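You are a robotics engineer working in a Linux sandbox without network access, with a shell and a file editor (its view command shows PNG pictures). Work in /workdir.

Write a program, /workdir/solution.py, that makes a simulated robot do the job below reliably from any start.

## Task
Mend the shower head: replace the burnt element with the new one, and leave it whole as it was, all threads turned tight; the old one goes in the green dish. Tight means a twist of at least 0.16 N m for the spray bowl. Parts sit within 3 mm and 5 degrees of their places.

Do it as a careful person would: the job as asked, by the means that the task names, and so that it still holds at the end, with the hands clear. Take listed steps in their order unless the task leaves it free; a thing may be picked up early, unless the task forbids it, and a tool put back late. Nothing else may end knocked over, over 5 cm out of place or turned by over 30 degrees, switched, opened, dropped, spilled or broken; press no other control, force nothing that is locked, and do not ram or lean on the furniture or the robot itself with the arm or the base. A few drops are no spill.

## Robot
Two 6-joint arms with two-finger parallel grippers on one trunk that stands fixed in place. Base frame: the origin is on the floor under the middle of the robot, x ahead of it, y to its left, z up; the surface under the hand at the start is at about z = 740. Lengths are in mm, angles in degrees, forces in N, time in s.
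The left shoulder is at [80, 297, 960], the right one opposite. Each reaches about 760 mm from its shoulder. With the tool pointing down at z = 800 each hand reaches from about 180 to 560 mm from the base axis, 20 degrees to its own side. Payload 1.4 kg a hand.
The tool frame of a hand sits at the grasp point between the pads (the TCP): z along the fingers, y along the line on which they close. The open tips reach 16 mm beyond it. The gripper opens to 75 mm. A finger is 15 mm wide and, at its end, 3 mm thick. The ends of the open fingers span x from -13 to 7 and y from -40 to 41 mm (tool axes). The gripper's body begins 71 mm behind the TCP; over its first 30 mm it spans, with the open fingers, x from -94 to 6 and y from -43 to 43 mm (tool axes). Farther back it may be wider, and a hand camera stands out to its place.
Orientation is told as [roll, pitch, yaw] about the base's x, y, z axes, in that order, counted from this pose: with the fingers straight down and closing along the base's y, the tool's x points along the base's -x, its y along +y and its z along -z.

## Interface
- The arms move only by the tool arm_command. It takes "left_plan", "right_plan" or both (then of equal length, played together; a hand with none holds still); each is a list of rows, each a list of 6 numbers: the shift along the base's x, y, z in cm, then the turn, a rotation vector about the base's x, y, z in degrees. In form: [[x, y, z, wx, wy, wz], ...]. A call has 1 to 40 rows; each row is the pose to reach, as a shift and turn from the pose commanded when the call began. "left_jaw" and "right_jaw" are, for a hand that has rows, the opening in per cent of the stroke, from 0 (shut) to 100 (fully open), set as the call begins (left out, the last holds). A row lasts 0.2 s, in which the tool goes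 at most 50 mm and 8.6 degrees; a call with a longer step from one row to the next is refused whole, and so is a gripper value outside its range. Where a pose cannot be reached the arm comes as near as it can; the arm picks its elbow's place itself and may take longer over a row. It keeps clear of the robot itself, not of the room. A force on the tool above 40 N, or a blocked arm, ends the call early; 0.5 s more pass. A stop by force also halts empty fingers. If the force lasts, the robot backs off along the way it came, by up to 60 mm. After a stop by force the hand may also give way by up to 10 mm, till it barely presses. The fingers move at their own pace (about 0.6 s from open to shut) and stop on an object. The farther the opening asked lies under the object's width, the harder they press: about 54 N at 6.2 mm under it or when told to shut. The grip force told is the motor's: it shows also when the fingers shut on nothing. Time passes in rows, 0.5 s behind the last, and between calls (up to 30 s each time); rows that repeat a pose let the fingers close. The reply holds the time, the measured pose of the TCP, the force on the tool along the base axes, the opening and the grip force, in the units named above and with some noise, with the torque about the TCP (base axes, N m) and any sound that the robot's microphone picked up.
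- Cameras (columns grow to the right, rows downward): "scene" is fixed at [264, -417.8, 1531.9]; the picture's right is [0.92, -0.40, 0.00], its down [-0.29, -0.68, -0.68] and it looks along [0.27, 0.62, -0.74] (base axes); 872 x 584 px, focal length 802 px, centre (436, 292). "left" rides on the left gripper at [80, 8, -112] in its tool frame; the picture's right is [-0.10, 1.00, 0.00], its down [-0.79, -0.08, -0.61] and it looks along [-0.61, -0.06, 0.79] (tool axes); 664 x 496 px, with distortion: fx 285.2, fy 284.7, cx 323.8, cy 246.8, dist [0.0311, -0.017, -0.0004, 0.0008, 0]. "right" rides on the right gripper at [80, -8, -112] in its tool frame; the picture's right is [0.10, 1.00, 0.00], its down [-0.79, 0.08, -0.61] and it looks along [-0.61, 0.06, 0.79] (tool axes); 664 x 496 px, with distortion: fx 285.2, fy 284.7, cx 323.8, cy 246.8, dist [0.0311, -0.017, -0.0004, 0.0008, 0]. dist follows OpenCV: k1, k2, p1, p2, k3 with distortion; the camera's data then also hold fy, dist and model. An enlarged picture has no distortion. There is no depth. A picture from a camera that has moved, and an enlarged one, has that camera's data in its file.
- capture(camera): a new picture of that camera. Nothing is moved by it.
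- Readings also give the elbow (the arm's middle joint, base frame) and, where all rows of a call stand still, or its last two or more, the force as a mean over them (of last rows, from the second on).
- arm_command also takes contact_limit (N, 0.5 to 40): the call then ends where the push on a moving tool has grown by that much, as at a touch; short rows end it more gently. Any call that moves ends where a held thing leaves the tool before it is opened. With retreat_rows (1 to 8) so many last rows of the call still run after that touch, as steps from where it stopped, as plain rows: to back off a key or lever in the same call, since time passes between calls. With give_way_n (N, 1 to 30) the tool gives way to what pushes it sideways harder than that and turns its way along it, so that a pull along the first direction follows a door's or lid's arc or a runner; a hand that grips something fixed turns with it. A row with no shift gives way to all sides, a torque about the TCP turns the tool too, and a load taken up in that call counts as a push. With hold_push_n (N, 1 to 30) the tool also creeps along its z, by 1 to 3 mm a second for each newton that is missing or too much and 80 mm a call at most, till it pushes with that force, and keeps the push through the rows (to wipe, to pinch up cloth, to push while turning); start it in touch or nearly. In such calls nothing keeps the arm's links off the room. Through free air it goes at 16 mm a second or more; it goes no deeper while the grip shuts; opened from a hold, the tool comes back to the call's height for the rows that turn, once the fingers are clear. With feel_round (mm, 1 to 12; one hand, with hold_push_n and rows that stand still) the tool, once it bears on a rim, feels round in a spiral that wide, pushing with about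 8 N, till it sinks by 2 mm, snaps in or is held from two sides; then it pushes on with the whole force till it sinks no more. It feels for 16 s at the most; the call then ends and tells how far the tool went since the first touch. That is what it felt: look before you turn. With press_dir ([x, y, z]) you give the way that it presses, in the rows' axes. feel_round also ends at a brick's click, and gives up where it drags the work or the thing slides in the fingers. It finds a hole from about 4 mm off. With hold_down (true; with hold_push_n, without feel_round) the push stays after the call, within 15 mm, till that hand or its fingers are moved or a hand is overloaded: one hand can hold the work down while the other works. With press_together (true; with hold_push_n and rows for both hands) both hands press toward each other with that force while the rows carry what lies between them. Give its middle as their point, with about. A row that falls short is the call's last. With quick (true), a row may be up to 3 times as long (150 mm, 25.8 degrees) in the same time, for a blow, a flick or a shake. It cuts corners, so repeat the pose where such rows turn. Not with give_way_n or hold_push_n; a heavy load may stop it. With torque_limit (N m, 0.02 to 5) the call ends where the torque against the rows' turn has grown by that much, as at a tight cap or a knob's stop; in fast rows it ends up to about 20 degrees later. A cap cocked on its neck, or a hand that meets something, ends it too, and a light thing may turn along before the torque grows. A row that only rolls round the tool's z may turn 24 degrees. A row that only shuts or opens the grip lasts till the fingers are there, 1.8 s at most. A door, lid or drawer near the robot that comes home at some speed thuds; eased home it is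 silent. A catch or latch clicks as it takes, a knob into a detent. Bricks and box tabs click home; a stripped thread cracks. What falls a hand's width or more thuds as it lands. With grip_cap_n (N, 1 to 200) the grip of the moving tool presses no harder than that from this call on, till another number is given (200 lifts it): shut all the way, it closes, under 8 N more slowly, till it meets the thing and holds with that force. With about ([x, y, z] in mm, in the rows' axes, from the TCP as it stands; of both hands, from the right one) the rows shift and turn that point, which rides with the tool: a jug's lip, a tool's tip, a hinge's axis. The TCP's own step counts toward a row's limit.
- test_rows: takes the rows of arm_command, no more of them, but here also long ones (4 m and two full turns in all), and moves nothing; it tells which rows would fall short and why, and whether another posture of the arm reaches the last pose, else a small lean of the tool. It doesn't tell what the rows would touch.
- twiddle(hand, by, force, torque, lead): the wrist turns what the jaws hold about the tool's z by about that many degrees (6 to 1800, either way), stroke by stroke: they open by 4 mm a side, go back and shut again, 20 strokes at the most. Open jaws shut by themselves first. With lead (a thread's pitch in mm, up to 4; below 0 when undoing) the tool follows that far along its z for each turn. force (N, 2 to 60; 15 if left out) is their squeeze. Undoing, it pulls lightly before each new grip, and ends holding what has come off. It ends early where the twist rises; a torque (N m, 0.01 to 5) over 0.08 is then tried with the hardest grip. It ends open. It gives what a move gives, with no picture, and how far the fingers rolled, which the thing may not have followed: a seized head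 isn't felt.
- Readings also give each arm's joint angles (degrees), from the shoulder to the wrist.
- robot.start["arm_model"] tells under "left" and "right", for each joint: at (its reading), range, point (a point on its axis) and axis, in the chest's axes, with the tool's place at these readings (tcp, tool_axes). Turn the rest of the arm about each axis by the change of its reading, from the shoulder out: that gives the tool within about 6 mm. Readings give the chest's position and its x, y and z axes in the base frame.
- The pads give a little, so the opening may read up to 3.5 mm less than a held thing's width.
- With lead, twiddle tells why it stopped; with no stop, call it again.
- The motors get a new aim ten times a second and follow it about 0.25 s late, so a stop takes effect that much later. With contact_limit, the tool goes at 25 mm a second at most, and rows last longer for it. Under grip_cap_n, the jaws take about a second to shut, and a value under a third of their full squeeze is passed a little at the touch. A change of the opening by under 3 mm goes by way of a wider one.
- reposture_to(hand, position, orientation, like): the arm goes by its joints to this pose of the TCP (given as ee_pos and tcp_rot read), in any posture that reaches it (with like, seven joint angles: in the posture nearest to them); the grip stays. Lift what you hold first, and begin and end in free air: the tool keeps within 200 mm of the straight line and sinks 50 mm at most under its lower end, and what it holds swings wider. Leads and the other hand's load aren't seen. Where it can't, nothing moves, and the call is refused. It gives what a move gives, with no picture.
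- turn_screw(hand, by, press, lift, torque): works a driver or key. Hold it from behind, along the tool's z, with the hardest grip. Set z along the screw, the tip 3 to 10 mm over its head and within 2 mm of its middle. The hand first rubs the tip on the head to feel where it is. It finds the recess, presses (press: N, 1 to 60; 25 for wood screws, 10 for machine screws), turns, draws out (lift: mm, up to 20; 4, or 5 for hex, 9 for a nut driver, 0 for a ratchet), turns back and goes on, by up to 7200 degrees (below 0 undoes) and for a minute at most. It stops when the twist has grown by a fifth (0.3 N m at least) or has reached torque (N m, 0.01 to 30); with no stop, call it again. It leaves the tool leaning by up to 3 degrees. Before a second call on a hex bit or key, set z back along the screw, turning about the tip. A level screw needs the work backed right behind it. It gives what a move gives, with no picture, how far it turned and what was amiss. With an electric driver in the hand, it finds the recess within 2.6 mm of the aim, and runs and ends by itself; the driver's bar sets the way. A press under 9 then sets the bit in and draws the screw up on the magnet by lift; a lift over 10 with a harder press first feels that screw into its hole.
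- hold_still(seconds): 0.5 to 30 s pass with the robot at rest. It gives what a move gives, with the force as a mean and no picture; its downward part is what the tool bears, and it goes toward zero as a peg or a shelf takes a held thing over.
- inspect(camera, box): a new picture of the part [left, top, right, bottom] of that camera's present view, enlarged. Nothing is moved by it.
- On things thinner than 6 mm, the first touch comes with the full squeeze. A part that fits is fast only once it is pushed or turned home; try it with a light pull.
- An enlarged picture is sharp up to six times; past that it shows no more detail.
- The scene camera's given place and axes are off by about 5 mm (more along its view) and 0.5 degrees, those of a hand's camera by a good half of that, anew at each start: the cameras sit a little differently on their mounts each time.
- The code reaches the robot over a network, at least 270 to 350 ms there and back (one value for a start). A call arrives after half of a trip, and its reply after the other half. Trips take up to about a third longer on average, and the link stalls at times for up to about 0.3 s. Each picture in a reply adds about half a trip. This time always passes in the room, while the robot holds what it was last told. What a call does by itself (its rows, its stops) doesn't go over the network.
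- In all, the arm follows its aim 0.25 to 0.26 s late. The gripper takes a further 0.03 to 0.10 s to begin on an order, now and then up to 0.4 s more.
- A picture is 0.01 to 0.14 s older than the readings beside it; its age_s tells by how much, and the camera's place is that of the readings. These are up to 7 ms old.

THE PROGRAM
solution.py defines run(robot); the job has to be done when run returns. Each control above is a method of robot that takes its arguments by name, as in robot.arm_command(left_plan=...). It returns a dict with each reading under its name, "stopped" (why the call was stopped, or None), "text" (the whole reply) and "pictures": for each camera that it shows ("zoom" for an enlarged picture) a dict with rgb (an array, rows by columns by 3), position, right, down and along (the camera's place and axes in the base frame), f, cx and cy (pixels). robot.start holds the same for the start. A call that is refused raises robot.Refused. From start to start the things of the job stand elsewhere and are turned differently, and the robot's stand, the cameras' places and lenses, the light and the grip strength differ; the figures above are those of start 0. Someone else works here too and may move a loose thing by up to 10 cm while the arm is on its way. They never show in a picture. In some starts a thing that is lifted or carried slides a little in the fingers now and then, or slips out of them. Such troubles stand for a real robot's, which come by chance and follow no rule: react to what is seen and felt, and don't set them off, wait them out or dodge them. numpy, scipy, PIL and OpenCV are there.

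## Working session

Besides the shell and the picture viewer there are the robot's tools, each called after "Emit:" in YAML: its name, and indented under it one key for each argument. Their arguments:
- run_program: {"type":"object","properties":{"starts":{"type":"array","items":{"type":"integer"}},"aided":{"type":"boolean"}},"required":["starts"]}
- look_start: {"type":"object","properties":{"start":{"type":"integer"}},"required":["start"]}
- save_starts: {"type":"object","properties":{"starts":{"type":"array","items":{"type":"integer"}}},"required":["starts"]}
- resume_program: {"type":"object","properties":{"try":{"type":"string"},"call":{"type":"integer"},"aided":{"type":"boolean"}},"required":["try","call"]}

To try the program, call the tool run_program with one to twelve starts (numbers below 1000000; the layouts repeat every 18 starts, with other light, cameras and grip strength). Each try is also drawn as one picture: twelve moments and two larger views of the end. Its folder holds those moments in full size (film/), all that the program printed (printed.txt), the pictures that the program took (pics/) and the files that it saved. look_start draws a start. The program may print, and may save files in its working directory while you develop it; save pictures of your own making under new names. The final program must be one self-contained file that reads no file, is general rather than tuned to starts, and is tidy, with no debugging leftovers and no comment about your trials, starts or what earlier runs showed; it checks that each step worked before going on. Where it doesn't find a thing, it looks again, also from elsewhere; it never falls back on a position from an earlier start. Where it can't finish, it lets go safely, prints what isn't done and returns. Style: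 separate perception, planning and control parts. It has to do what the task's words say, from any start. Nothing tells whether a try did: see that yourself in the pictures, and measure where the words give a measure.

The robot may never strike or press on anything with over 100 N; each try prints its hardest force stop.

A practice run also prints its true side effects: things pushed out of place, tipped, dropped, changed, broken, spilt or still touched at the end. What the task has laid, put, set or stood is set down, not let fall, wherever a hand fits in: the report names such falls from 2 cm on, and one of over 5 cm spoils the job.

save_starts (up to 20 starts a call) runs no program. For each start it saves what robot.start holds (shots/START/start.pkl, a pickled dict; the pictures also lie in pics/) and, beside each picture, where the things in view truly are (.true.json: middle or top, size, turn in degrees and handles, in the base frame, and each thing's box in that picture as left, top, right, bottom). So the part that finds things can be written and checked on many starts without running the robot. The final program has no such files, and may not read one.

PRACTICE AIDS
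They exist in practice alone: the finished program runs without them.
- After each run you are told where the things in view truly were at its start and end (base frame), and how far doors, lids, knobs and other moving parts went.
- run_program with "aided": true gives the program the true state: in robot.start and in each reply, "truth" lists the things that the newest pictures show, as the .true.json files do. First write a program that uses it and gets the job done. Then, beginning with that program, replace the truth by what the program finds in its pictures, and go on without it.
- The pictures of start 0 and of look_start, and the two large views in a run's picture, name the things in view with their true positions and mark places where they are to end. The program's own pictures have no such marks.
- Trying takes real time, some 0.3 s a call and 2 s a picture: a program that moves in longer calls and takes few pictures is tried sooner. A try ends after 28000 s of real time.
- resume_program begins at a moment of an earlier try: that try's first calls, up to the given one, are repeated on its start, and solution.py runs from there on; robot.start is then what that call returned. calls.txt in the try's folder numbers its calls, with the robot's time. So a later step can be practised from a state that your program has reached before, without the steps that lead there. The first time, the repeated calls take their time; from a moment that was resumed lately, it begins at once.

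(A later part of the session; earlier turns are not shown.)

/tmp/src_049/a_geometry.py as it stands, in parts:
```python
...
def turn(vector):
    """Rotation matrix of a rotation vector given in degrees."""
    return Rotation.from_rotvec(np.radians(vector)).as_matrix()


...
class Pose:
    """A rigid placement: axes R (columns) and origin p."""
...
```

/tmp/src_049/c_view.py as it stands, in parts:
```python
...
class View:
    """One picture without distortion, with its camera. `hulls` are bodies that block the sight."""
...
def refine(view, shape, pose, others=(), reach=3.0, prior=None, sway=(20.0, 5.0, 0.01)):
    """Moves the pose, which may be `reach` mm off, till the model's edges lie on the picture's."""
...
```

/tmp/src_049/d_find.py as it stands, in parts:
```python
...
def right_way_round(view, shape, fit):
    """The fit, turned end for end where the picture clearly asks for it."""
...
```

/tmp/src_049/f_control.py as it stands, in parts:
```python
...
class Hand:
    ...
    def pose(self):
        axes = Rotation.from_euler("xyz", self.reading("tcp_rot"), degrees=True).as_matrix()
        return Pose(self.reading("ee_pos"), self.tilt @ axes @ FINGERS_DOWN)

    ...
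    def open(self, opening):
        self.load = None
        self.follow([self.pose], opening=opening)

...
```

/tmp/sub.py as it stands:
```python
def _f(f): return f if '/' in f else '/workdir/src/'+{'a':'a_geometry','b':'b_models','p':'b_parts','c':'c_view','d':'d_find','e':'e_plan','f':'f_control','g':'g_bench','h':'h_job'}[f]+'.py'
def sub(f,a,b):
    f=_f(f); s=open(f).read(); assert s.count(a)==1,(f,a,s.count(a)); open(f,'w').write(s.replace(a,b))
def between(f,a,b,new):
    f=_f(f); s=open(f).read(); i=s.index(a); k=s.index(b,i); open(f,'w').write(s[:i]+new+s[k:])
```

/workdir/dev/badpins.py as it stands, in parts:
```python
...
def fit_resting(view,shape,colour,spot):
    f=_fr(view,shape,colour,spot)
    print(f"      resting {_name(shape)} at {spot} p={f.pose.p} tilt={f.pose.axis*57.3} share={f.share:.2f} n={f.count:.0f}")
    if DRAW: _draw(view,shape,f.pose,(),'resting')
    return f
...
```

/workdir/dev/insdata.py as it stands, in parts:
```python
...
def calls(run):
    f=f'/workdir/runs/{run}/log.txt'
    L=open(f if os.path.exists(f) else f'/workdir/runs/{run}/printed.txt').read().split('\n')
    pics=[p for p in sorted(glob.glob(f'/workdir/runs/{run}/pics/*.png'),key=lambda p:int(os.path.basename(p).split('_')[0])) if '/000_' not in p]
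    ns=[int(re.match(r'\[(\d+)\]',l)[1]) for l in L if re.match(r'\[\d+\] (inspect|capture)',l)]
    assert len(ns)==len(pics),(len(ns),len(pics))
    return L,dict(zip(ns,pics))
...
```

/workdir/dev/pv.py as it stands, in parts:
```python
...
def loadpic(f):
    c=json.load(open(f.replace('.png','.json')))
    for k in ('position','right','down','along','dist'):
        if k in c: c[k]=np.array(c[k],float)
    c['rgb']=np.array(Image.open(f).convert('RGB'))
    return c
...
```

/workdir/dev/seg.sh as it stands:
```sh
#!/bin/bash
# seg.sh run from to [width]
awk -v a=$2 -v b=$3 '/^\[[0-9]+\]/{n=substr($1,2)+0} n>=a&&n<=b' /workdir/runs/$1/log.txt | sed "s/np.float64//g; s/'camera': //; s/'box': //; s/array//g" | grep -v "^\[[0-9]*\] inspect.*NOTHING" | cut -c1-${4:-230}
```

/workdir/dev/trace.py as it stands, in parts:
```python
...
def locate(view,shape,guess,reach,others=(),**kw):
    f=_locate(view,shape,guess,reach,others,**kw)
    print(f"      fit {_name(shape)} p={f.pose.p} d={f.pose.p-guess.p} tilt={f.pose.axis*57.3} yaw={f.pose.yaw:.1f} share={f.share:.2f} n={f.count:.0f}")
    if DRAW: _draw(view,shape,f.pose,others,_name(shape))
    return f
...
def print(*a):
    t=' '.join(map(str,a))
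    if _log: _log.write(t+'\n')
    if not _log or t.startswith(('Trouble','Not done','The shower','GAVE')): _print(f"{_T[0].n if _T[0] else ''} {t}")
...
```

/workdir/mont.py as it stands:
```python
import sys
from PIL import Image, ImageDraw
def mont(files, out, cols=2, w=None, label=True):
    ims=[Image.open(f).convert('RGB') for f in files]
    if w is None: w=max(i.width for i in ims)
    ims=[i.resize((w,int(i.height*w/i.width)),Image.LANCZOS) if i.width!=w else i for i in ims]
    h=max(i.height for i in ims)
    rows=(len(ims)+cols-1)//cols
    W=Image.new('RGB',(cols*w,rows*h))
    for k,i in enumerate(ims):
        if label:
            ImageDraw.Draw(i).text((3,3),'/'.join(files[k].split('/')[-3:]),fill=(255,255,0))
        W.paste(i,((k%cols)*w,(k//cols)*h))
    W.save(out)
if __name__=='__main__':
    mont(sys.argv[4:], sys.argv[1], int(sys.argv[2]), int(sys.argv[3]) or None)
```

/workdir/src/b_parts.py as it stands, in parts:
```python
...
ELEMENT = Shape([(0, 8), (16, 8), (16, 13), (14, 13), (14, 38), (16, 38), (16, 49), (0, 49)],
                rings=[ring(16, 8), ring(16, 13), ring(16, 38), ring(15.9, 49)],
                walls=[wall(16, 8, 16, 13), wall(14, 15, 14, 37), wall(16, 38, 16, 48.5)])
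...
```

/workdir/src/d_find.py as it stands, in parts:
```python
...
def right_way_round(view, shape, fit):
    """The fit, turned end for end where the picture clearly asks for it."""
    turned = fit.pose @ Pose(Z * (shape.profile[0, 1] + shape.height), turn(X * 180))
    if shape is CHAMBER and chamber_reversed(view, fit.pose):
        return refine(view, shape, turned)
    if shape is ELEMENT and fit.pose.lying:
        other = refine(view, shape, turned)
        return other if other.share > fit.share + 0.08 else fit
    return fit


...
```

Emit:
run_program:
  starts: [320,309,307,315,316,308]
  aided: true

```text
start 320: the program ran to its end; ended at 818 s after 367 calls; force stops 0; side effects: none; picture: runs/054_start320/film.png
truly, at the start (base frame, mm): new element middle [433.0, -92.0, 776.0], turned 23.0 degrees; spray bowl middle [525.0, 40.0, 824.0], turned -90.0 degrees; scrap dish top [525.0, -225.0, 756.0], turned -90.0 degrees; shower housing middle [556.0, 40.0, 774.0], turned -90.0 degrees; green dish middle [525.0, -225.0, 763.0], turned -90.0 degrees; shower work board middle [585.0, 40.0, 761.0], turned -90.0 degrees
truly, at the end (base frame, mm): new element middle [525.0, 41.0, 808.0], turned 90.0 degrees; spray bowl middle [525.0, 41.0, 824.0], turned -90.0 degrees; burnt element middle [535.0, -232.0, 778.0], turned -106.0 degrees; scrap dish top [525.0, -225.0, 756.0], turned -90.0 degrees
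176 Trouble: the new element sits badly in the fingers
367 The shower head is mended.

start 309: the program ran to its end; ended at 884 s after 391 calls; force stops 0; side effects: none; picture: runs/054_start309/film.png
truly, at the start (base frame, mm): new element middle [430.0, -50.0, 776.0], turned 61.0 degrees; spray bowl middle [525.0, 90.0, 824.0], turned -90.0 degrees; scrap dish top [516.0, -159.0, 756.0], turned 150.0 degrees; shower housing middle [557.0, 90.0, 774.0], turned -90.0 degrees; green dish middle [516.0, -159.0, 763.0], turned 150.0 degrees; shower work board middle [585.0, 90.0, 761.0], turned -90.0 degrees
truly, at the end (base frame, mm): spray bowl middle [525.0, 91.0, 824.0], turned -90.0 degrees; burnt element middle [499.0, -151.0, 772.0], turned -104.0 degrees; scrap dish top [516.0, -159.0, 756.0], turned 150.0 degrees
188 Trouble: the new element sits badly in the fingers
391 The shower head is mended.

start 307: the program ran to its end; ended at 755 s after 352 calls; force stops 0; side effects: none; picture: runs/054_start307/film.png
truly, at the start (base frame, mm): new element middle [474.0, -28.0, 776.0], turned 99.0 degrees; spray bowl middle [525.0, 140.0, 824.0], turned -90.0 degrees; scrap dish top [525.0, -125.0, 756.0], turned -90.0 degrees; shower housing middle [557.0, 140.0, 774.0], turned -90.0 degrees; green dish middle [525.0, -125.0, 763.0], turned -90.0 degrees; shower work board middle [585.0, 140.0, 761.0], turned -90.0 degrees
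truly, at the end (base frame, mm): new element middle [525.0, 141.0, 808.0], turned 87.0 degrees; spray bowl middle [525.0, 141.0, 824.0], turned -91.0 degrees; burnt element middle [542.0, -148.0, 772.0], turned -89.0 degrees; scrap dish top [525.0, -125.0, 756.0], turned -90.0 degrees
352 The shower head is mended.

start 315: the program ran to its end; ended at 830 s after 386 calls; force stops 0; side effects: none; picture: runs/054_start315/film.png
truly, at the start (base frame, mm): new element middle [374.0, 106.0, 776.0], turned 179.0 degrees; spray bowl middle [475.0, 140.0, 824.0], turned -90.0 degrees; scrap dish top [493.0, -102.0, 756.0], turned -16.0 degrees; shower housing middle [507.0, 140.0, 774.0], turned -90.0 degrees; shower work board middle [535.0, 140.0, 761.0], turned -90.0 degrees; green dish middle [493.0, -102.0, 763.0], turned -16.0 degrees
truly, at the end (base frame, mm): spray bowl middle [475.0, 142.0, 824.0], turned -87.0 degrees; burnt element middle [472.0, -95.0, 772.0], turned -118.0 degrees; scrap dish top [493.0, -102.0, 756.0], turned -16.0 degrees
178 Trouble: the new element lies the other way round
386 The shower head is mended.

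start 316: the program crashed; ended at 390 s after 164 calls; force stops 0; side effects: none; picture: runs/054_start316/film.png
truly, at the start (base frame, mm): new element middle [537.0, 28.0, 776.0], turned -14.0 degrees; spray bowl middle [475.0, 190.0, 824.0], turned -90.0 degrees; scrap dish top [475.0, -75.0, 756.0], turned -90.0 degrees; shower housing middle [506.0, 190.0, 774.0], turned -90.0 degrees; green dish middle [475.0, -75.0, 763.0], turned -90.0 degrees; shower work board middle [535.0, 190.0, 761.0], turned -90.0 degrees
truly, at the end (base frame, mm): new element middle [537.0, 28.0, 776.0], turned -14.0 degrees; spray bowl middle [595.0, 413.0, 788.0], turned 109.0 degrees; burnt element middle [492.0, -92.0, 772.0], turned -82.0 degrees; scrap dish top [475.0, -75.0, 756.0], turned -90.0 degrees; green dish middle [475.0, -75.0, 763.0], turned -90.0 degrees; shower work board middle [535.0, 190.0, 761.0], turned -90.0 degrees; shower housing middle [507.0, 190.0, 774.0], turned -89.0 degrees; shower leaflet middle [824.0, 190.0, 873.0], turned -90.0 degrees; canoe work board middle [575.0, 190.0, 551.0], turned 0.0 degrees; cross boom middle [270.0, 120.0, 508.0], turned 90.0 degrees
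Traceback (most recent call last):
  File "solution.py", line 2220, in run
    else: Job(Tracer(robot)).work()
          ~~~~~~~~~~~~~~~~~~~~~~~^^
  File "solution.py", line 2072, in work
    left_over = [words for _, words in itertools.dropwhile(lambda step: self.attempt(step[0]), steps)]
                                       ~~~~~~~~~~~~~~~~~~~^^^^^^^^^^^^^^^^^^^^^^^^^^^^^^^^^^^^^^^^^^^
  File "solution.py", line 2072, in <lambda>
    left_over = [words for _, words in itertools.dropwhile(lambda step: self.attempt(step[0]), steps)]
                                                                        ~~~~~~~~~~~~^^^^^^^^^
  File "solution.py", line 2180, in _attempt
    r=_att(self,step)
  File "solution.py", line 2051, in attempt
    step()
    ~~~~^^
  File "solution.py", line 1923, in insert_new
    self.take_new(hand)
    ~~~~~~~~~~~~~^^^^^^
  File "solution.py", line 2234, in _bad
    hand.shift(Z*22); self.home_in(hand,new,best[1],22,3.0); self.home_in(hand,new,best[1]); self.take(hand,new)
                                            ~~~~^^^
TypeError: 'NoneType' object is not subscriptable

start 308: the program ran to its end; ended at 834 s after 377 calls; force stops 0; side effects: none; picture: runs/054_start308/film.png
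truly, at the start (base frame, mm): new element middle [428.0, 244.0, 776.0], turned -169.0 degrees; spray bowl middle [525.0, 240.0, 824.0], turned -90.0 degrees; scrap dish top [525.0, -25.0, 756.0], turned -90.0 degrees; shower housing middle [557.0, 240.0, 774.0], turned -90.0 degrees; green dish middle [525.0, -25.0, 763.0], turned -90.0 degrees; shower work board middle [585.0, 240.0, 761.0], turned -90.0 degrees
truly, at the end (base frame, mm): spray bowl middle [525.0, 241.0, 824.0], turned -89.0 degrees; burnt element middle [516.0, -29.0, 772.0], turned -107.0 degrees; scrap dish top [525.0, -25.0, 756.0], turned -90.0 degrees
178 Trouble: the new element sits badly in the fingers
377 The shower head is mended.
```

```bash
cd /workdir; python dev/rev.py 054 | grep -v "min:"; dev/seg.sh 054_start316 150 164 200 | grep -v inspect | tail -32
```

```text
054_start307 prepare@0 remove_bowl@10 remove_chamber@100 discard_burnt@118 <pop@136> insert_new@150 
    !163 FORCED bad grasp (np.float64(9.353454666541502), Grasp(yaw=np.float64(-73.5891778447545), lean=np.float64(54.0 <snap@194> refit_chamber@199 refit_bowl@236 withdraw@350
054_start308 prepare@0 remove_bowl@10 remove_chamber@96 discard_burnt@118 <pop@133> insert_new@147 
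    !156 FORCED bad grasp (np.float64(-18.758731317219258), Grasp(yaw=np.float64(6.296471792172968), lean=np.float64(60 
    !178 Trouble: the new element sits badly in the fingers 
    !186 FORCED blind <snap@213> refit_chamber@218 refit_bowl@254 withdraw@375
054_start309 prepare@0 remove_bowl@10 <F12@98> remove_chamber@104 discard_burnt@124 <pop@139> insert_new@153 
    !160 FORCED bad grasp (np.float64(-22.3104378382028), Grasp(yaw=np.float64(37.387338551721605), lean=np.float64(54. 
    !188 Trouble: the new element sits badly in the fingers 
    !196 FORCED blind <F11@230> refit_chamber@235 refit_bowl@266 withdraw@389
054_start315 prepare@0 remove_bowl@10 remove_chamber@106 discard_burnt@128 <pop@145> insert_new@159 <reach@177> 
    !178 Trouble: the new element lies the other way round <reach@179> <snap@230> refit_chamber@235 refit_bowl@268 withdraw@384
054_start316 prepare@0 remove_bowl@10 remove_chamber@102 discard_burnt@120 <pop@138> insert_new@152 
    !163 FORCED bad grasp None
054_start320 prepare@0 remove_bowl@10 remove_chamber@100 discard_burnt@118 <pop@132> insert_new@146 
    !153 FORCED bad grasp (np.float64(-40.84223852924208), Grasp(yaw=np.float64(-6.978928798370532), lean=np.float64(54 
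    !176 Trouble: the new element sits badly in the fingers <snap@211> refit_chamber@216 refit_bowl@244 <reach@363> withdraw@365
[150] capture {'scene'}
      dish [474.9 -71.  756. ] 0.87
      TRUE []
    see_dish (True, ([474.9, -71. , 756. ]), None)
      filled True 0.2
      TRUE [('burnt element', [492.0, -92.0, 772.0], -82.0, 90)]
[152] t=366.9 hold left   {'seconds': 0.5} -> p=[170.2, 491.4, 957.7] r=[-0.1, -4.5, 60.5] F=[-0.5, 0.5, 0.3] Tz=0.02 w=74.6 g=0.0 
=== checkpoint discard_burnt at call 152
##### insert_new t=366.9 undone=900
    best_grasp ('left', 'new element', (Grasp(yaw=(-9.00655304569548), lean=(54.0), hold=None, aside=0.0), (10.132931549591934)))
[153] t=372.6 arm_ left 24 [ 360.6 -453.7 -118.    22.9  -47.2  -64.9] {'left_jaw': 100.0} -> p=[526.9, 38.1, 840.3] r=[1.6, -52.7, -11.1] F=[-3.4, 2.6, 0.7] Tz=-0.07 w=74.6 g=0.1 
      fit ELEMENT p=[537.8  31.1 741.8] d=[  0.8  -4.4 -10.2] tilt=[ 3.2  0.1 57.2] yaw=-0.1 share=0.74 n=126
[155] t=376.9 arm_ left 10 [  9.3  -6.  -32.6  -1.3   2.2   0.7] {'left_jaw': 73.33333333333333} -> p=[535.3, 34.0, 808.9] r=[-0.3, -51.4, -8.2] F=[-3.4, 2.6, 1.7] Tz=0.0 w=54.9 g=0.2 
      fit ELEMENT p=[542.4  31.6 743.1] d=[-0.8  0.3  0.5] tilt=[-0.2  0.2 57.3] yaw=-0.0 share=0.90 n=307
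[157] t=380.0 arm_ left 8 [ -0.3  -1.3 -22.7  -0.4   0.4  -0.6]  -> p=[536.9, 32.2, 785.6] r=[-1.3, -51.2, -7.9] F=[-2.9, 2.9, 1.0] Tz=0.02 w=54.9 g=0.0 
      fit ELEMENT p=[542.2  31.8 743. ] d=[ 0.1 -0.  -0.1] tilt=[ 0.  -0.2 57.3] yaw=-0.0 share=0.85 n=244
[159] t=383.3 arm_ left 9 [-1.7  0.4  0.4  0.3  0.1 -0.1]  -> p=[535.0, 33.3, 787.5] r=[-1.3, -51.2, -8.0] F=[-0.4, -0.4, 1.6] Tz=0.0 w=54.9 g=0.1 
      fit ELEMENT p=[541.9  31.  742.7] d=[-0.3 -0.7 -0.3] tilt=[ 0.3  0.  57.3] yaw=-0.0 share=0.88 n=252
[161] t=386.4 arm_ left 8 [ 0.3 -1.2 -1.4  0.3  0.4 -0. ]  -> p=[535.7, 31.1, 786.5] r=[-1.0, -50.9, -8.3] F=[-3.1, 1.8, 2.2] Tz=0.01 w=54.9 g=0.2 
      fit ELEMENT p=[541.6  29.8 742.9] d=[-0.5 -1.1  0.2] tilt=[-0.2  0.  57.3] yaw=-0.0 share=0.82 n=239
      pins yaw=77.0 share=0.73 n=431
FORCED bad grasp None
[164] t=389.7 arm_ left 5 [ 0.  0. 22.  0.  0.  0.]  -> p=[536.6, 29.7, 803.3] r=[-1.1, -51.0, -8.3] F=[0.2, 0.9, -1.6] Tz=-0.01 w=54.9 g=0.1 
```

```bash
cd /workdir; dev/seg.sh 054_start315 150 215 190 | grep -v inspect | grep -v "TRUE \[('heat" | head -110
```

```text
[150] capture {'left'}
      dish [491.4 -93.5 756. ] 0.85
      TRUE [('green dish', [493.0, -102.0, 763.0], -16.0, 0)]
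    see_dish (True, ([491.4, -93.5, 756. ]), None)
      fit ELEMENT p=[469.1 -79.2 842. ] d=[-0.5 -0.2  0.4] tilt=[ 0.3 -0.2 57.3] yaw=-18.1 share=0.96 n=220
    into_dish ('left', (11.3), 24, ([ 14.2, -13. ,   6.5]))
[152] t=359.2 arm_ left 8 [ 22.9 -15.  -60.7 -16.7 -17.9   1.2]  -> p=[487.8, -90.1, 823.7] r=[-6.6, -51.4, -38.8] F=[0.4, -0.2, 1.9] Tz=0.0 w=30.8 g=39.8 
[153] t=363.6 arm_ left 18 [0. 0. 0. 0. 0. 0.] {'hold_push_n': 2.0, 'press_dir': [0.0, 0.0, -1.0]} -> p=[491.6, -93.6, 792.7] r=[-6.7, -52.9, -38.7] F=[-2.2, 1.8, 3.3] Tz=0.0 w=30.8 g=39.8 
[154] t=365.0 arm_ left 2 [0. 0. 0. 0. 0. 0.] {'left_jaw': 73.33333333333333} -> p=[490.0, -92.2, 789.5] r=[-6.7, -52.6, -38.6] F=[-3.3, 2.4, 0.8] Tz=-0.01 w=54.8 g=0.0 
[155] t=366.8 arm_ left 5 [ 0.  0. 50.  0.  0.  0.]  -> p=[490.1, -92.5, 835.9] r=[-6.7, -52.5, -38.7] F=[0.6, -0.1, -1.9] Tz=-0.04 w=54.8 g=0.0 
[156] t=373.4 arm_ left 29 [-317.6  587.4  124.1   -3.2   54.3   95.5] {'left_jaw': 100.0} -> p=[174.7, 496.5, 959.8] r=[-0.2, -5.4, 60.7] F=[0.8, 2.2, 0.8] Tz=0.01 w=74.9 g=0.1 
[157] capture {'scene'}
      dish [491.4 -97.5 756. ] 0.85
      TRUE []
    see_dish (True, ([491.4, -97.5, 756. ]), None)
      filled True 0.153
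      TRUE [('burnt element', [472.0, -95.0, 772.0], -118.0, 90)]
[159] t=375.7 hold left   {'seconds': 0.5} -> p=[174.4, 496.0, 959.7] r=[-0.2, -5.3, 60.7] F=[1.9, 2.1, 0.9] Tz=0.04 w=74.9 g=0.0 
=== checkpoint discard_burnt at call 159
##### insert_new t=375.7 undone=900
    best_grasp ('left', 'new element', (Grasp(yaw=(18.67906433832949), lean=54.0, hold=(11.0), aside=0.0), (10.593118584784705)))
    best_grasp ('left', 'new element', (Grasp(yaw=(18.67906433832949), lean=54.0, hold=(11.0), aside=0.0), (10.593118584784705)))
    best_grasp ('right', 'new element', (Grasp(yaw=(52.46744073097416), lean=54.0, hold=(11.0), aside=0.0), (11.32455532033676)))
    best_grasp ('left', 'new element', (Grasp(yaw=(18.67906433832949), lean=54.0, hold=(11.0), aside=0.0), (10.593118584784705)))
[160] t=380.4 arm_ left 19 [ 193.9 -389.5 -119.2   30.6  -42.1  -37.5] {'left_jaw': 100.0} -> p=[363.2, 105.7, 837.6] r=[-4.6, -54.7, 21.8] F=[-0.7, 0.1, 2.4] Tz=-0.06 w=74.9 g=0.0 
      fit ELEMENT p=[374.6 105.5 799. ] d=[ 0.5 -3.3 -3.1] tilt=[ -2.5  -2.4 -57.2] yaw=179.5 share=0.64 n=112
[162] t=384.0 arm_ left 8 [  3.7  -2.  -22.2   0.    4.3   0.3] {'left_jaw': 73.33333333333333} -> p=[369.0, 107.4, 820.4] r=[-1.4, -51.8, 20.4] F=[-1.5, 1.4, 0.9] Tz=0.01 w=55.3 g=0.1 
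      fit ELEMENT p=[376.  107.9 799.1] d=[1.4 2.3 0.1] tilt=[ -3.1  -2.6 -57.2] yaw=179.4 share=0.68 n=223
[164] t=387.1 arm_ left 8 [ 0.2 -1.9 -4.8 -1.1  1.3 -0.7] {'left_jaw': 73.33333333333333} -> p=[370.5, 104.3, 815.2] r=[-3.0, -50.3, 21.4] F=[0.1, -1.0, 1.2] Tz=0.01 w=55.3 g=0.0 
      fit ELEMENT p=[376.  108.1 799.3] d=[0.  0.3 0.2] tilt=[ -3.1  -2.4 -57.2] yaw=179.4 share=0.67 n=221
[166] t=390.2 arm_ left 8 [ -1.3   1.6 -21.5   0.6   0.3  -0.4]  -> p=[368.5, 106.3, 794.5] r=[-2.6, -50.2, 21.0] F=[-1.2, -0.6, 2.3] Tz=0.03 w=55.3 g=0.0 
      fit ELEMENT p=[378.3 108.9 798.4] d=[ 2.3  0.7 -0.9] tilt=[ -4.4  -2.7 -57.1] yaw=179.4 share=0.68 n=220
[168] t=393.2 arm_ left 8 [ 2.8  0.5 -1.3  0.1  1.4 -0.3]  -> p=[370.7, 106.0, 792.4] r=[-1.1, -48.9, 19.4] F=[-1.8, 1.6, 1.2] Tz=0.02 w=55.3 g=0.2 
      fit ELEMENT p=[378.1 108.  798.9] d=[-0.2 -0.9  0.5] tilt=[ -5.   -2.8 -57. ] yaw=179.3 share=0.66 n=222
[170] t=395.8 arm_ left 2 [0. 0. 0. 0. 0. 0.] {'grip_cap_n': 45.0, 'left_jaw': 0.0} -> p=[371.2, 106.5, 792.2] r=[-1.4, -48.8, 19.6] F=[-0.5, -1.1, 1.8] Tz=0.04 w=30.8 g=40.0 
      TRUE [('new element', [374.0, 106.0, 776.0], 179.0, 0)]
    take ('new element', 900, None)
[171] t=402.5 arm_ left 27 [ 46.9 137.8  10.1 -40.7  74.2  15. ]  -> p=[421.4, 243.3, 801.3] r=[-3.4, 34.9, 36.9] F=[-4.4, -0.6, 0.3] Tz=0.0 w=30.8 g=40.4 
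      fit ELEMENT p=[427.1 247.6 796. ] d=[-0.4  1.1  0.4] tilt=[-44.3 -36.3  -0.6] yaw=130.8 share=0.62 n=158
      fit ELEMENT p=[429.9 244.8 755. ] d=[  2.4  -1.5 -40.6] tilt=[-44.2 -36.4  -0.5] yaw=130.7 share=0.50 n=94
      fit ELEMENT p=[416.6 236.4 782.3] d=[-10.7  -9.9 -15.4] tilt=[-42.4 -38.2  -4.4] yaw=142.7 share=0.46 n=97
      fit ELEMENT p=[427.  247.6 796.2] d=[-0.4  1.4  2.6] tilt=[-44.2 -36.4  -0.6] yaw=130.9 share=0.60 n=107
      fit ELEMENT p=[424.6 240.7 787.1] d=[ -2.2  -5.3 -12.6] tilt=[-41.9 -32.6 -21.6] yaw=172.1 share=0.48 n=95
      fit ELEMENT p=[429.8 244.8 756.3] d=[  2.7  -1.  -35.2] tilt=[-41.9 -33.5  20.2] yaw=86.9 share=0.34 n=65
[174] t=407.2 arm_ left 4 [ -2.5   0.5 -15.9   0.9   1.5  -0.3]  -> p=[416.9, 243.5, 788.1] r=[-1.0, 36.1, 38.1] F=[-4.6, 0.2, 0.5] Tz=0.0 w=30.8 g=40.1 
[175] t=411.7 arm_ left 18 [0. 0. 0. 0. 0. 0.] {'hold_push_n': 2.0, 'press_dir': [0.0, 0.0, -1.0]} -> p=[414.6, 242.9, 784.4] r=[-0.4, 36.9, 38.5] F=[-3.4, 0.2, 3.9] Tz=-0.04 w=30.8 g=40.4 
[176] t=413.1 arm_ left 2 [0. 0. 0. 0. 0. 0.] {'left_jaw': 62.666666666666664} -> p=[415.3, 243.5, 782.1] r=[-0.4, 36.9, 38.6] F=[-4.7, -0.7, 2.0] Tz=0.0 w=47.0 g=0.2 
[177] t=414.3 arm_ left 3 [13.9 11.4 24.   0.   0.   0. ]  -> p=[426.4, 248.9, 790.4] r=[-0.7, 35.9, 38.7] F=[-2.9, -0.6, 1.2] Tz=0.04 w=47.0 g=0.0 ['left hand out of reach, approached as fa
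      fit ELEMENT p=[420.2 249.2 777.8] d=[-0.3  1.4 -0.6] tilt=[-44.2 -36.2   4.4] yaw=117.0 share=0.63 n=190
Trouble: the new element lies the other way round
[179] t=416.2 arm_ left 9 [ 31.6  26.2 101.7   0.    0.    0. ]  -> p=[422.0, 249.2, 796.6] r=[-0.2, 36.3, 39.1] F=[4.2, -0.2, -1.4] Tz=0.0 w=47.0 g=0.1 ['left hand out of reach, approached 
[180] t=420.6 arm_ left 18 [-249.5  245.7  163.4   31.7  -26.8   19.9] {'left_jaw': 100.0} -> p=[172.2, 490.7, 960.2] r=[-0.1, -4.7, 60.4] F=[1.3, 2.6, 1.4] Tz=0.01 w=74.7 g=0.1 
    best_grasp ('left', 'new element', (Grasp(yaw=-20, lean=54.0, hold=None, aside=0.0), (-5.335646843927883)))
    best_grasp ('left', 'new element', (Grasp(yaw=0, lean=105, hold=38, aside=0.0), (10.327381047956884)))
    best_grasp ('right', 'new element', (Grasp(yaw=0, lean=135, hold=(24.5), aside=0.0), (8.406169677674935)))
    best_grasp ('left', 'new element', (Grasp(yaw=0, lean=105, hold=38, aside=0.0), (10.327381047956884)))
[181] t=424.5 arm_ left 15 [ 232.2 -254.5 -126.4    4.7   -3.8  -21.1] {'left_jaw': 100.0} -> p=[400.7, 240.3, 837.0] r=[0.6, -10.7, 38.0] F=[-3.0, 0.2, -0.2] Tz=-0.04 w=74.7 g=0.2 
      fit ELEMENT p=[369.5 211.6 768.1] d=[ -6.7  -1.6 -13.8] tilt=[45.4 34.8 -3.3] yaw=118.2 share=0.94 n=175
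[183] t=429.1 arm_ left 11 [ -2.7  -6.3 -39.2   0.   -1.   -0.8] {'left_jaw': 62.666666666666664} -> p=[400.4, 233.6, 797.1] r=[-0.1, -11.8, 37.4] F=[-1.6, 0.2, 0.4] Tz=-0.03 w=46.5 g=0.1 
      fit ELEMENT p=[370.3 213.5 767.8] d=[ 0.9  1.9 -0.3] tilt=[45.4 34.7 -3.7] yaw=117.1 share=0.95 n=350
[185] t=432.2 arm_ left 8 [ -1.4   2.6 -21.5  -0.2   0.4   0. ]  -> p=[398.4, 236.4, 776.2] r=[0.2, -11.5, 37.7] F=[-2.1, -0.2, 1.0] Tz=-0.04 w=46.5 g=0.1 
      fit ELEMENT p=[371.5 215.5 767.9] d=[1.2 2.1 0.1] tilt=[45.4 34.8 -3.8] yaw=117.0 share=0.96 n=356
[187] t=435.3 arm_ left 8 [ 1.7  1.6 -0.6 -0.3  0.1 -0.3]  -> p=[400.5, 238.5, 775.4] r=[0.2, -11.3, 38.1] F=[-0.8, 0.1, 0.1] Tz=0.04 w=46.5 g=0.0 
      fit ELEMENT p=[371.5 215.2 768.1] d=[-0.  -0.3  0.2] tilt=[45.4 34.8 -3.8] yaw=116.8 share=0.96 n=361
[189] t=437.8 arm_ left 2 [0. 0. 0. 0. 0. 0.] {'grip_cap_n': 45.0, 'left_jaw': 0.0} -> p=[401.3, 238.0, 775.1] r=[0.1, -11.6, 38.0] F=[-2.5, 0.0, 2.6] Tz=0.06 w=30.8 g=40.4 
      TRUE [('new element', [390.0, 231.0, 768.0], 125.0, 90)]
    take ('new element', 900, None)
[190] t=444.2 arm_ left 25 [  0.4 215.9  30.4   4.   -0.9  79.3]  -> p=[401.9, 451.6, 805.7] r=[0.1, -15.1, 116.5] F=[0.3, 0.8, 1.2] Tz=-0.02 w=30.8 g=40.1 
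      fit ELEMENT p=[418.4 417.2 796.3] d=[-0.1 -0.3  0.3] tilt=[-24.8  51.6  -0.3] yaw=-155.1 share=0.89 n=240
[192] t=446.5 arm_ left 4 [ -0.8   3.2 -16.1   0.2   0.1   1.1]  -> p=[402.1, 453.3, 789.8] r=[0.1, -15.2, 117.7] F=[-2.1, -0.7, 0.8] Tz=-0.04 w=30.8 g=39.7 
[193] t=450.9 arm_ left 18 [0. 0. 0. 0. 0. 0.] {'hold_push_n': 2.0, 'press_dir': [0.0, 0.0, -1.0]} -> p=[401.7, 454.2, 777.1] r=[0.1, -15.2, 117.8] F=[-1.7, -0.7, 3.0] Tz=-0.03 w=30.8 g=40.7
[194] t=452.3 arm_ left 2 [0. 0. 0. 0. 0. 0.] {'left_jaw': 62.666666666666664} -> p=[402.2, 454.4, 776.8] r=[-0.1, -15.2, 117.8] F=[0.4, 0.2, 2.7] Tz=0.01 w=46.6 g=0.1 
[195] t=453.7 arm_ left 3 [ 3.6 -7.  29.   0.   0.   0. ]  -> p=[405.7, 449.2, 801.9] r=[-0.1, -15.2, 117.4] F=[0.4, 0.1, -1.9] Tz=-0.08 w=46.6 g=0.1 
      fit ELEMENT p=[419.7 417.5 768.8] d=[ 1.3 -3.4  0.8] tilt=[-25.9  51.1  -2.1] yaw=-159.0 share=0.92 n=318
    put_down (([418.3, 420.8, 768. ]), None)
    best_grasp ('left', 'new element', (Grasp(yaw=0, lean=54.0, hold=None, aside=0.0), (9.898697073265287)))
[197] t=457.2 arm_ left 10 [ -5.3   7.6  18.5 -47.5 -24.4  -0.5] {'left_jaw': 100.0} -> p=[400.9, 459.5, 821.9] r=[0.6, 36.8, 118.1] F=[-1.7, -3.4, 1.0] Tz=0.04 w=74.7 g=0.0 
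      fit ELEMENT p=[422.8 421.9 779. ] d=[ 3.   4.4 10.2] tilt=[-26.7  50.6  -2.9] yaw=-160.5 share=0.82 n=132
[199] t=460.9 arm_ left 7 [  1.2   2.1 -15.4  -1.6  -1.3   0. ] {'left_jaw': 62.666666666666664} -> p=[400.4, 458.5, 808.5] r=[0.8, 39.3, 118.2] F=[-1.3, -2.2, 1.8] Tz=0.03 w=46.7 g=0.0 
      fit ELEMENT p=[423.5 422.5 779.4] d=[0.7 0.6 0.3] tilt=[-26.5  50.7  -2.7] yaw=-160.2 share=0.90 n=259
[201] t=464.0 arm_ left 8 [ 2.7  3.4 -1.4  0.7 -0.4 -0.1] {'left_jaw': 62.666666666666664} -> p=[403.6, 461.8, 807.5] r=[-0.3, 39.1, 117.4] F=[-1.5, -2.5, 1.2] Tz=0.02 w=46.7 g=0.0 
      fit ELEMENT p=[423.3 422.2 779.4] d=[-0.1 -0.3 -0. ] tilt=[-26.4  50.8  -2.8] yaw=-160.3 share=0.90 n=258
[203] t=467.0 arm_ left 8 [ -0.6  -0.1 -22.    0.1   0.2  -0.1]  -> p=[403.0, 461.9, 786.5] r=[-0.3, 39.1, 117.3] F=[-0.9, -2.4, 2.1] Tz=0.0 w=46.7 g=0.1 
      fit ELEMENT p=[423.3 424.  779.4] d=[-0.   1.8  0. ] tilt=[-26.5  50.7  -3. ] yaw=-161.0 share=0.87 n=246
[205] t=470.1 arm_ left 8 [-0.1  1.5 -1.1 -0.1  0.2  0.1]  -> p=[402.8, 463.3, 786.0] r=[-0.2, 39.1, 117.5] F=[-0.9, -2.9, 2.1] Tz=0.04 w=46.7 g=0.0 
      fit ELEMENT p=[423.  425.4 779.4] d=[-0.4  1.3 -0.1] tilt=[-26.6  50.6  -3.1] yaw=-161.0 share=0.87 n=247
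      pins yaw=28.9 share=0.66 n=468
[208] t=472.9 arm_ left 2 [0. 0. 0. 0. 0. 0.] {'grip_cap_n': 45.0, 'left_jaw': 0.0} -> p=[403.9, 464.4, 785.7] r=[-0.3, 39.1, 117.4] F=[-1.1, -1.6, 1.2] Tz=0.01 w=30.8 g=39.8 
      TRUE [('new element', [405.0, 443.0, 768.0], -155.0, 90)]
    take ('new element', 900, None)
[209] t=480.3 arm_ left 33 [ 11.3 -43.1  90.3  95.7 -37.8 -73.9]  -> p=[411.6, 419.9, 870.2] r=[0.6, -52.7, 19.2] F=[2.7, 1.8, -1.3] Tz=0.04 w=30.8 g=40.2 
[210] t=485.1 arm_ left 20 [  58.9 -270.1   -1.8   -0.8   -1.2  -90. ]  -> p=[473.9, 153.9, 871.0] r=[0.4, -55.0, -70.5] F=[-3.7, 0.0, -0.2] Tz=0.03 w=30.8 g=39.8 
      fit ELEMENT p=[477.7 144.3 828.8] d=[-1.3 -0.2  1.1] tilt=[-0.4  0.6 57.3] yaw=179.5 share=0.90 n=194
      fit HOUSING p=[468.7 137.  752. ] d=[-6.  -5.  -0.5] tilt=[ 3.6  2.9 57.1] yaw=-0.6 share=0.90 n=490
      TRUE [('new element', [478.0, 144.0, 854.0], 89.0, 4), ('shower housing', [507.0, 140.0, 774.0], -91.0, 0)]
    see_in_housing ('new element', ([ 4.1,  3.5, 77.5]), ([-4. , -2.3]), 179.9, None)
[213] t=488.8 arm_ left 8 [ -1.3  -1.7 -17.6  -2.3   4.    0. ]  -> p=[471.0, 150.3, 851.6] r=[-7.7, -54.9, -64.9] F=[-3.4, -0.6, 0.7] Tz=0.05 w=30.8 g=39.6 
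      fit ELEMENT p=[474.5 142.  809.4] d=[ 0.1 -0.3  0.1] tilt=[ 0.3  0.  57.3] yaw=178.7 share=0.94 n=201
      fit HOUSING p=[476.8 144.3 752.3] d=[0.6 1.3 1.2] tilt=[ 0.1  0.1 57.3] yaw=-0.5 share=0.91 n=784
      TRUE [('new element', [473.0, 139.0, 834.0], 88.0, 0), ('shower housing', [507.0, 140.0, 774.0], -91.0, 0)]
    see_in_housing ('new element', ([-2.4, -2.5, 57. ]), ([ 0.3, -0.1]), 179.2, None)
```

```bash
cd /workdir; dev/seg.sh 054_start315 0 16 200 | grep -v "arm_"; ls runs/054_start315/*resting* runs/054_start315/fit16*; python mont.py pics/m.png 2 660 $(ls runs/054_start315/*resting* | head -2) runs/054_start315/fit161*.jpg runs/054_start315/pics/004_scene.png
```

```text
##### prepare t=0 undone=0
[3] capture {'scene'}
[4] inspect {'scene', [294, 207, 537, 370]}
      fit BOWL p=[472.3 149.6 781.4] d=[ 2.8  1.2 -6.6] tilt=[ 0.3 -0.3 57.3] yaw=0.0 share=0.51 n=178
[5] capture {'scene'}
      dish [487.9 -89.7 756. ] 0.85
      TRUE []
    see_dish (True, ([487.9, -89.7, 756. ]), None)
[6] capture {'scene'}
[7] inspect {'scene', [385, 294, 531, 392]}
      resting ELEMENT at [370.9 115.  752. ] p=[369.  117.9 822.8] tilt=[  3.3  -2.8 -57.1] share=0.99 n=172
      TRUE [('new element', [374.0, 106.0, 776.0], 179.0, 0)]
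    hunt ('new element', ([372. , 115.4, 777.6]), ([  3.3,  -2.8, -57.1]), None)
[8] inspect {'left', [175, 139, 473, 362]}
      fit shape p=[177.6 495.5 951.7] d=[ 5.6  4.2 -6.1] tilt=[  1.8   4.3 -57.1] yaw=-119.5 share=0.99 n=127
[9] inspect {'right', [174, 140, 473, 363]}
      fit shape p=[ 175.1 -497.1  959. ] d=[ 2.8 -4.2 -0.7] tilt=[  1.8  -4.3 -57.1] yaw=119.7 share=0.98 n=128
[10] t=20.2 hold left   {'seconds': 0.5} -> p=[172.3, 491.8, 958.1] r=[0.5, -4.6, 60.4] F=[-0.1, 0.6, -0.2] Tz=0.04 w=74.8 g=0.0 
=== checkpoint prepare at call 10
##### remove_bowl t=20.2 undone=0
[12] inspect {'right', [156, 37, 479, 278]}
      fit shape p=[485.3 147.  762.6] d=[14.2 -2.8 10.6] tilt=[-2.1 -1.  57.3] yaw=-0.5 share=0.64 n=205
[13] inspect {'right', [229, 104, 387, 222]}
      fit shape p=[476.4 142.8 755.5] d=[-0.  -0.2 -0.1] tilt=[ 0.   0.1 57.3] yaw=-0.5 share=0.61 n=398
[15] inspect {'left', [64, 0, 563, 372]}
      fit BOWL p=[467.4 137.4 788.6] d=[ -3.7 -12.4   0.6] tilt=[ 3.7  2.7 57.1] yaw=-0.1 share=0.73 n=216
      dots p=[467.4 137.3 788.7] tilt=[3.7 2.8] yaw=-28.8 share=0.94 n=102
runs/054_start315/fit007_002_resting.jpg
runs/054_start315/fit161_055_ELEMENT.jpg
runs/054_start315/fit163_056_ELEMENT.jpg
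runs/054_start315/fit165_057_ELEMENT.jpg
runs/054_start315/fit167_058_ELEMENT.jpg
runs/054_start315/fit169_059_ELEMENT.jpg
```

View /workdir/pics/m.png

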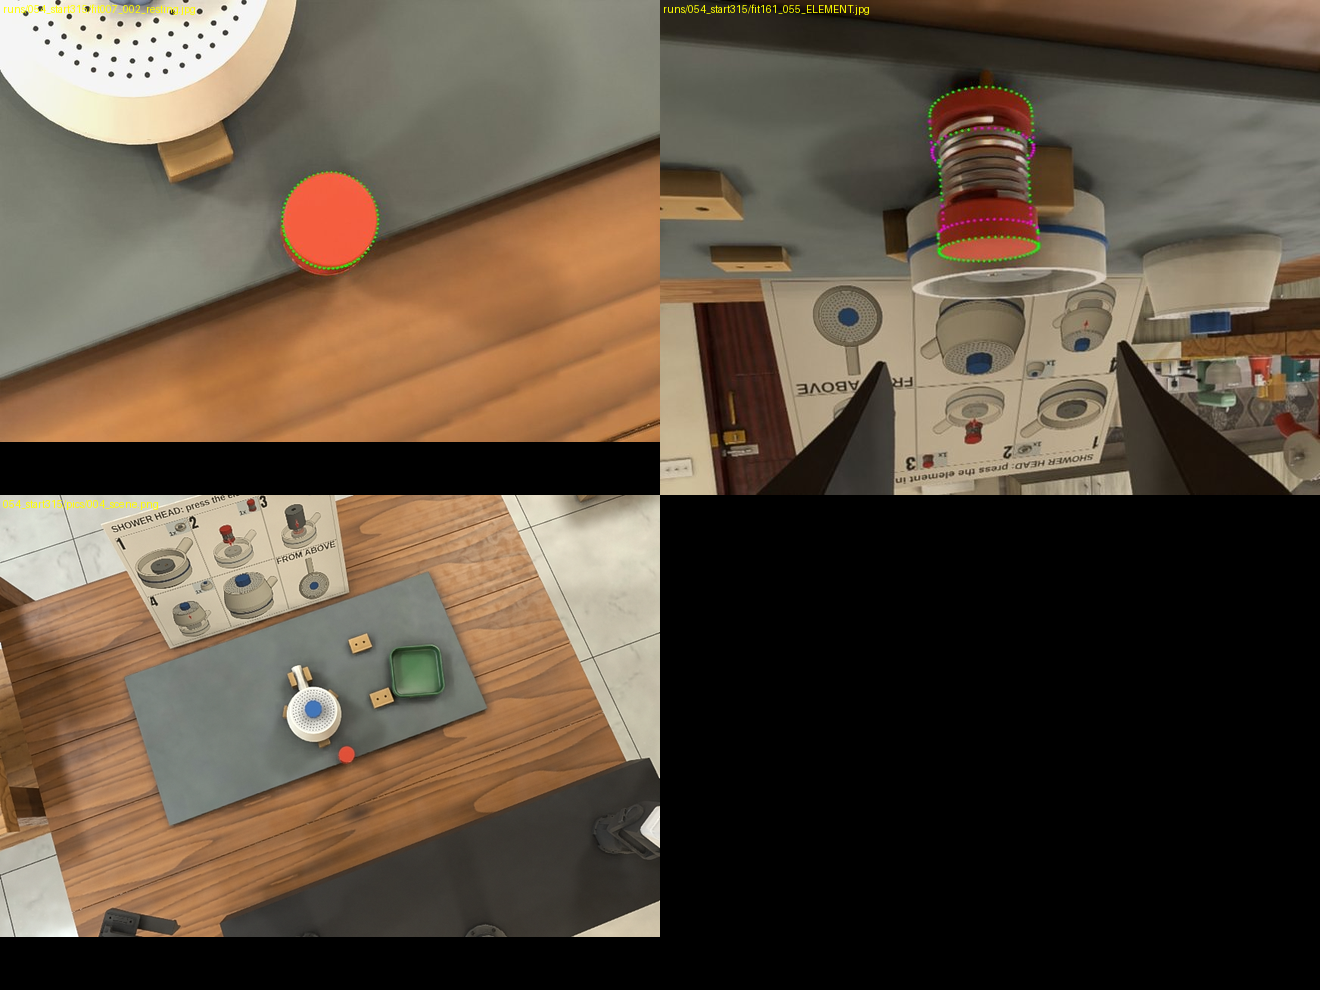

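```bash
cd /workdir; export OMP_NUM_THREADS=1 OPENBLAS_NUM_THREADS=1; python - <<'E'
exec(open('/tmp/sub.py').read())
sub('c','''    """The fit, turned end for end where the picture clearly asks for it."""''','''    """The fit, turned end for end where the picture asks for it; in doubt, an element stands upright."""''') if 'turned end for end' in open('/workdir/src/c_view.py').read() else sub('d','''    """The fit, turned end for end where the picture clearly asks for it."""''','''    """The fit, turned end for end where the picture asks for it; in doubt, an element stands upright."""''')
sub('d','''    if shape is ELEMENT and fit.pose.lying:
        other = refine(view, shape, turned)
        return other if other.share > fit.share + 0.08 else fit
''','''    if shape is ELEMENT and fit.pose.tilt > 50:
        other = refine(view, shape, turned)
        return other if other.share > fit.share + (0.08 if fit.pose.lying else -0.08) else fit
''')
E
cat dev/insdata.py | head -50; sed -n 1,25p dev/t_look.py
```

```text
exec(open('/workdir/dev/pv.py').read())
import re
def calls(run):
    f=f'/workdir/runs/{run}/log.txt'
    L=open(f if os.path.exists(f) else f'/workdir/runs/{run}/printed.txt').read().split('\n')
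    pics=[p for p in sorted(glob.glob(f'/workdir/runs/{run}/pics/*.png'),key=lambda p:int(os.path.basename(p).split('_')[0])) if '/000_' not in p]
    ns=[int(re.match(r'\[(\d+)\]',l)[1]) for l in L if re.match(r'\[\d+\] (inspect|capture)',l)]
    assert len(ns)==len(pics),(len(ns),len(pics))
    return L,dict(zip(ns,pics))
def vec(s,key='p'): return np.array([float(x) for x in re.search(key+r'=\[([^\]]*)\]',s)[1].split()])
def cases(prefixes):
  for run in sorted(os.listdir('/workdir/runs')):
    if not run.startswith(prefixes): continue
    try: L,P=calls(run)
    except Exception as e: continue
    for i,l in enumerate(L):
        if l.strip().startswith('holes'):
            n=int(re.match(r'\[(\d+)\]',L[i-1])[1])
            back=L[max(i-12,0):i][::-1]
            try:
                tr=[x for x in back if 'TRUE' in x][0]; h=[x for x in back if 'fit HOUSING' in x][0]; e=[x for x in back if 'fit ELEMENT' in x][0]; pl=[x for x in back if 'pins' in x][0]
            except IndexError: continue
            ty=lambda nm: float(re.search(r"'%s', \[[^\]]*\], (\S+),"%nm,tr)[1])
            yield dict(run=run,n=n,holes=P[n],pins=P[n-1],hpic=P[n-2],epic=P[n-3],hp=vec(h),ep=vec(e),y0=float(re.search(r'from (\S+)',l)[1]),yh=float(re.search(r'yaw=(\S+)',l)[1]),yp=float(re.search(r'yaw=(\S+)',pl)[1]),true=wrap(ty('new element')-ty('shower housing'),180),th=ty('shower housing')+90)
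if __name__=='__main__':
    C=list(cases(('031','032','033','034')))
    for c in C: print(c['run'],c['n'],'pins',c['yp'],'holes',c['yh'],'from',c['y0'],'rel',round(wrap(c['yp']-c['yh'],180),1),'true',c['true'],'err',round(wrap(c['true']-c['yp']+c['yh'],180),1),'err0',round(wrap(c['true']-c['yp']+c['y0'],180),1),'true housing',c['th'])
    sheet([loadpic(c['holes'])['rgb'] for c in C[-12:]],cols=4,w=480)
exec(open('/workdir/dev/pv.py').read())
ks=sorted(int(k) for k in os.listdir('/workdir/shots'))
def truth(k):
    T={}
    for c in ('scene','left','right'):
        for o in json.load(open(f'/workdir/shots/{k}/pics/000_{c}.true.json'))['things']: T[o['name']]=o
    return T
def view_of(k,c,bal=True):
    p=loadpic(f'/workdir/shots/{k}/pics/000_{c}.png')
    if bal: p=balanced(p,white_balance(View(p)))
    return View(p,[] if c=='scene' else [tool_of(shot(k),c).at(h) for h in hand_hulls(75)])
if __name__=='__main__':
  part=int(sys.argv[1])
  for k in ks[part::2]:
    T=truth(k); b=np.array(T['spray bowl']['centre']); d=np.array(T['green dish']['centre']); row=[]
    for c in ('scene','left','right'):
        v=view_of(k,c)
        kn=patches(v,is_blue,BOARD_TOP+102,120); tol=30 if c=='scene' else 60
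        rank=next((i for i,q in enumerate(kn) if np.linalg.norm(flat(q-b))<tol),None)
        s=f'{c[0]} knob {rank}'
        if rank is not None:
            g=Pose([*kn[rank][:2],BOARD_TOP+BOWL_SEAT]); f=locate(v,BOWL,g,45); h=find_handle(v,f.pose)
            s+=f' {f.share:.2f} h={h if h is None else round(h)}'
        gs=patches(v,is_green,BOARD_TOP+16,1500)[:2]
        fs=[find_dish(v,q,130) for q in gs]
```

```bash
cd /workdir; export OMP_NUM_THREADS=1 OPENBLAS_NUM_THREADS=1; cat dev/pv.py | head -30; cat > dev/t_flip.py <<'E'
exec(open('/workdir/dev/insdata.py').read().split("if __name__")[0])
L,P=calls('054_start315')
v=View(loadpic(P[7]))
f=fit_resting(v,ELEMENT,is_red,np.array([370.9,115,752])); print('scene',f.pose.axis,f.share)
for n in (161,163,165,167):
    v=View(loadpic(P[n]))
    g=Pose([376,108,799],turn(X*180))
    f=locate(v,ELEMENT,g,25); r=right_way_round(v,ELEMENT,f); print(n,f.pose.axis,round(f.share,2),r.pose.axis,round(r.share,2))
E
timeout 500 python dev/t_flip.py
```

```text
import json, pickle, glob, time, sys, os
from PIL import Image
for _f in ('a_geometry','b_models','b_parts','c_view','d_find'): exec(open(f'/workdir/src/{_f}.py').read())
np.set_printoptions(precision=2,suppress=True,linewidth=170)
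def loadpic(f):
    c=json.load(open(f.replace('.png','.json')))
    for k in ('position','right','down','along','dist'):
        if k in c: c[k]=np.array(c[k],float)
    c['rgb']=np.array(Image.open(f).convert('RGB'))
    return c
def overlay(view,items,others=(),im=None):
    im=view.rgb.copy() if im is None else im
    for shape,pose in items:
        p,px,n,sg=visible_edges(view,shape,pose,others)
        if not len(p): continue
        o,c=nearest_edges(view,px,n,sg,2.5)
        for u,oo,cc in zip(px,o,c):
            cv2.circle(im,tuple(np.round(u*16).astype(int).tolist()),14,(0,255,0) if abs(oo)<1.2 and cc>.05 else (255,0,255),-1,cv2.LINE_AA,4)
    return im
def sheet(ims,out='/workdir/pics/m.png',cols=3,w=600):
    ims=[cv2.resize(i,(w,int(i.shape[0]*w/i.shape[1])),interpolation=cv2.INTER_AREA) for i in ims]
    h=max(i.shape[0] for i in ims); rows=(len(ims)+cols-1)//cols
    W=np.zeros((rows*h,cols*w,3),np.uint8)
    for k,i in enumerate(ims): W[(k//cols)*h:(k//cols)*h+i.shape[0],(k%cols)*w:(k%cols+1)*w]=i
    Image.fromarray(W).save(out)
def tool_of(r,h='left'):
    return Pose(r[h+'_ee_pos'],Rotation.from_euler('xyz',r[h+'_tcp_rot'],degrees=True).as_matrix()@FINGERS_DOWN)
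def shot(k): return pickle.load(open(f'/workdir/shots/{k}/start.pkl','rb'))
def logof(run):
    return {e[0]:e for e in pickle.load(open(f'/workdir/runs/{run}/log.pkl','rb'))}
scene [-0.09  0.07  0.99] 0.9930070042610168
161 [-0.05 -0.04 -1.  ] 0.65 [0.04 0.04 1.  ] 0.8
163 [-0.05 -0.04 -1.  ] 0.68 [0.05 0.04 1.  ] 0.9
165 [-0.03 -0.04 -1.  ] 0.53 [0.03 0.03 1.  ] 0.48
167 [-0.08 -0.05 -1.  ] 0.68 [0.08 0.05 1.  ] 0.85
```

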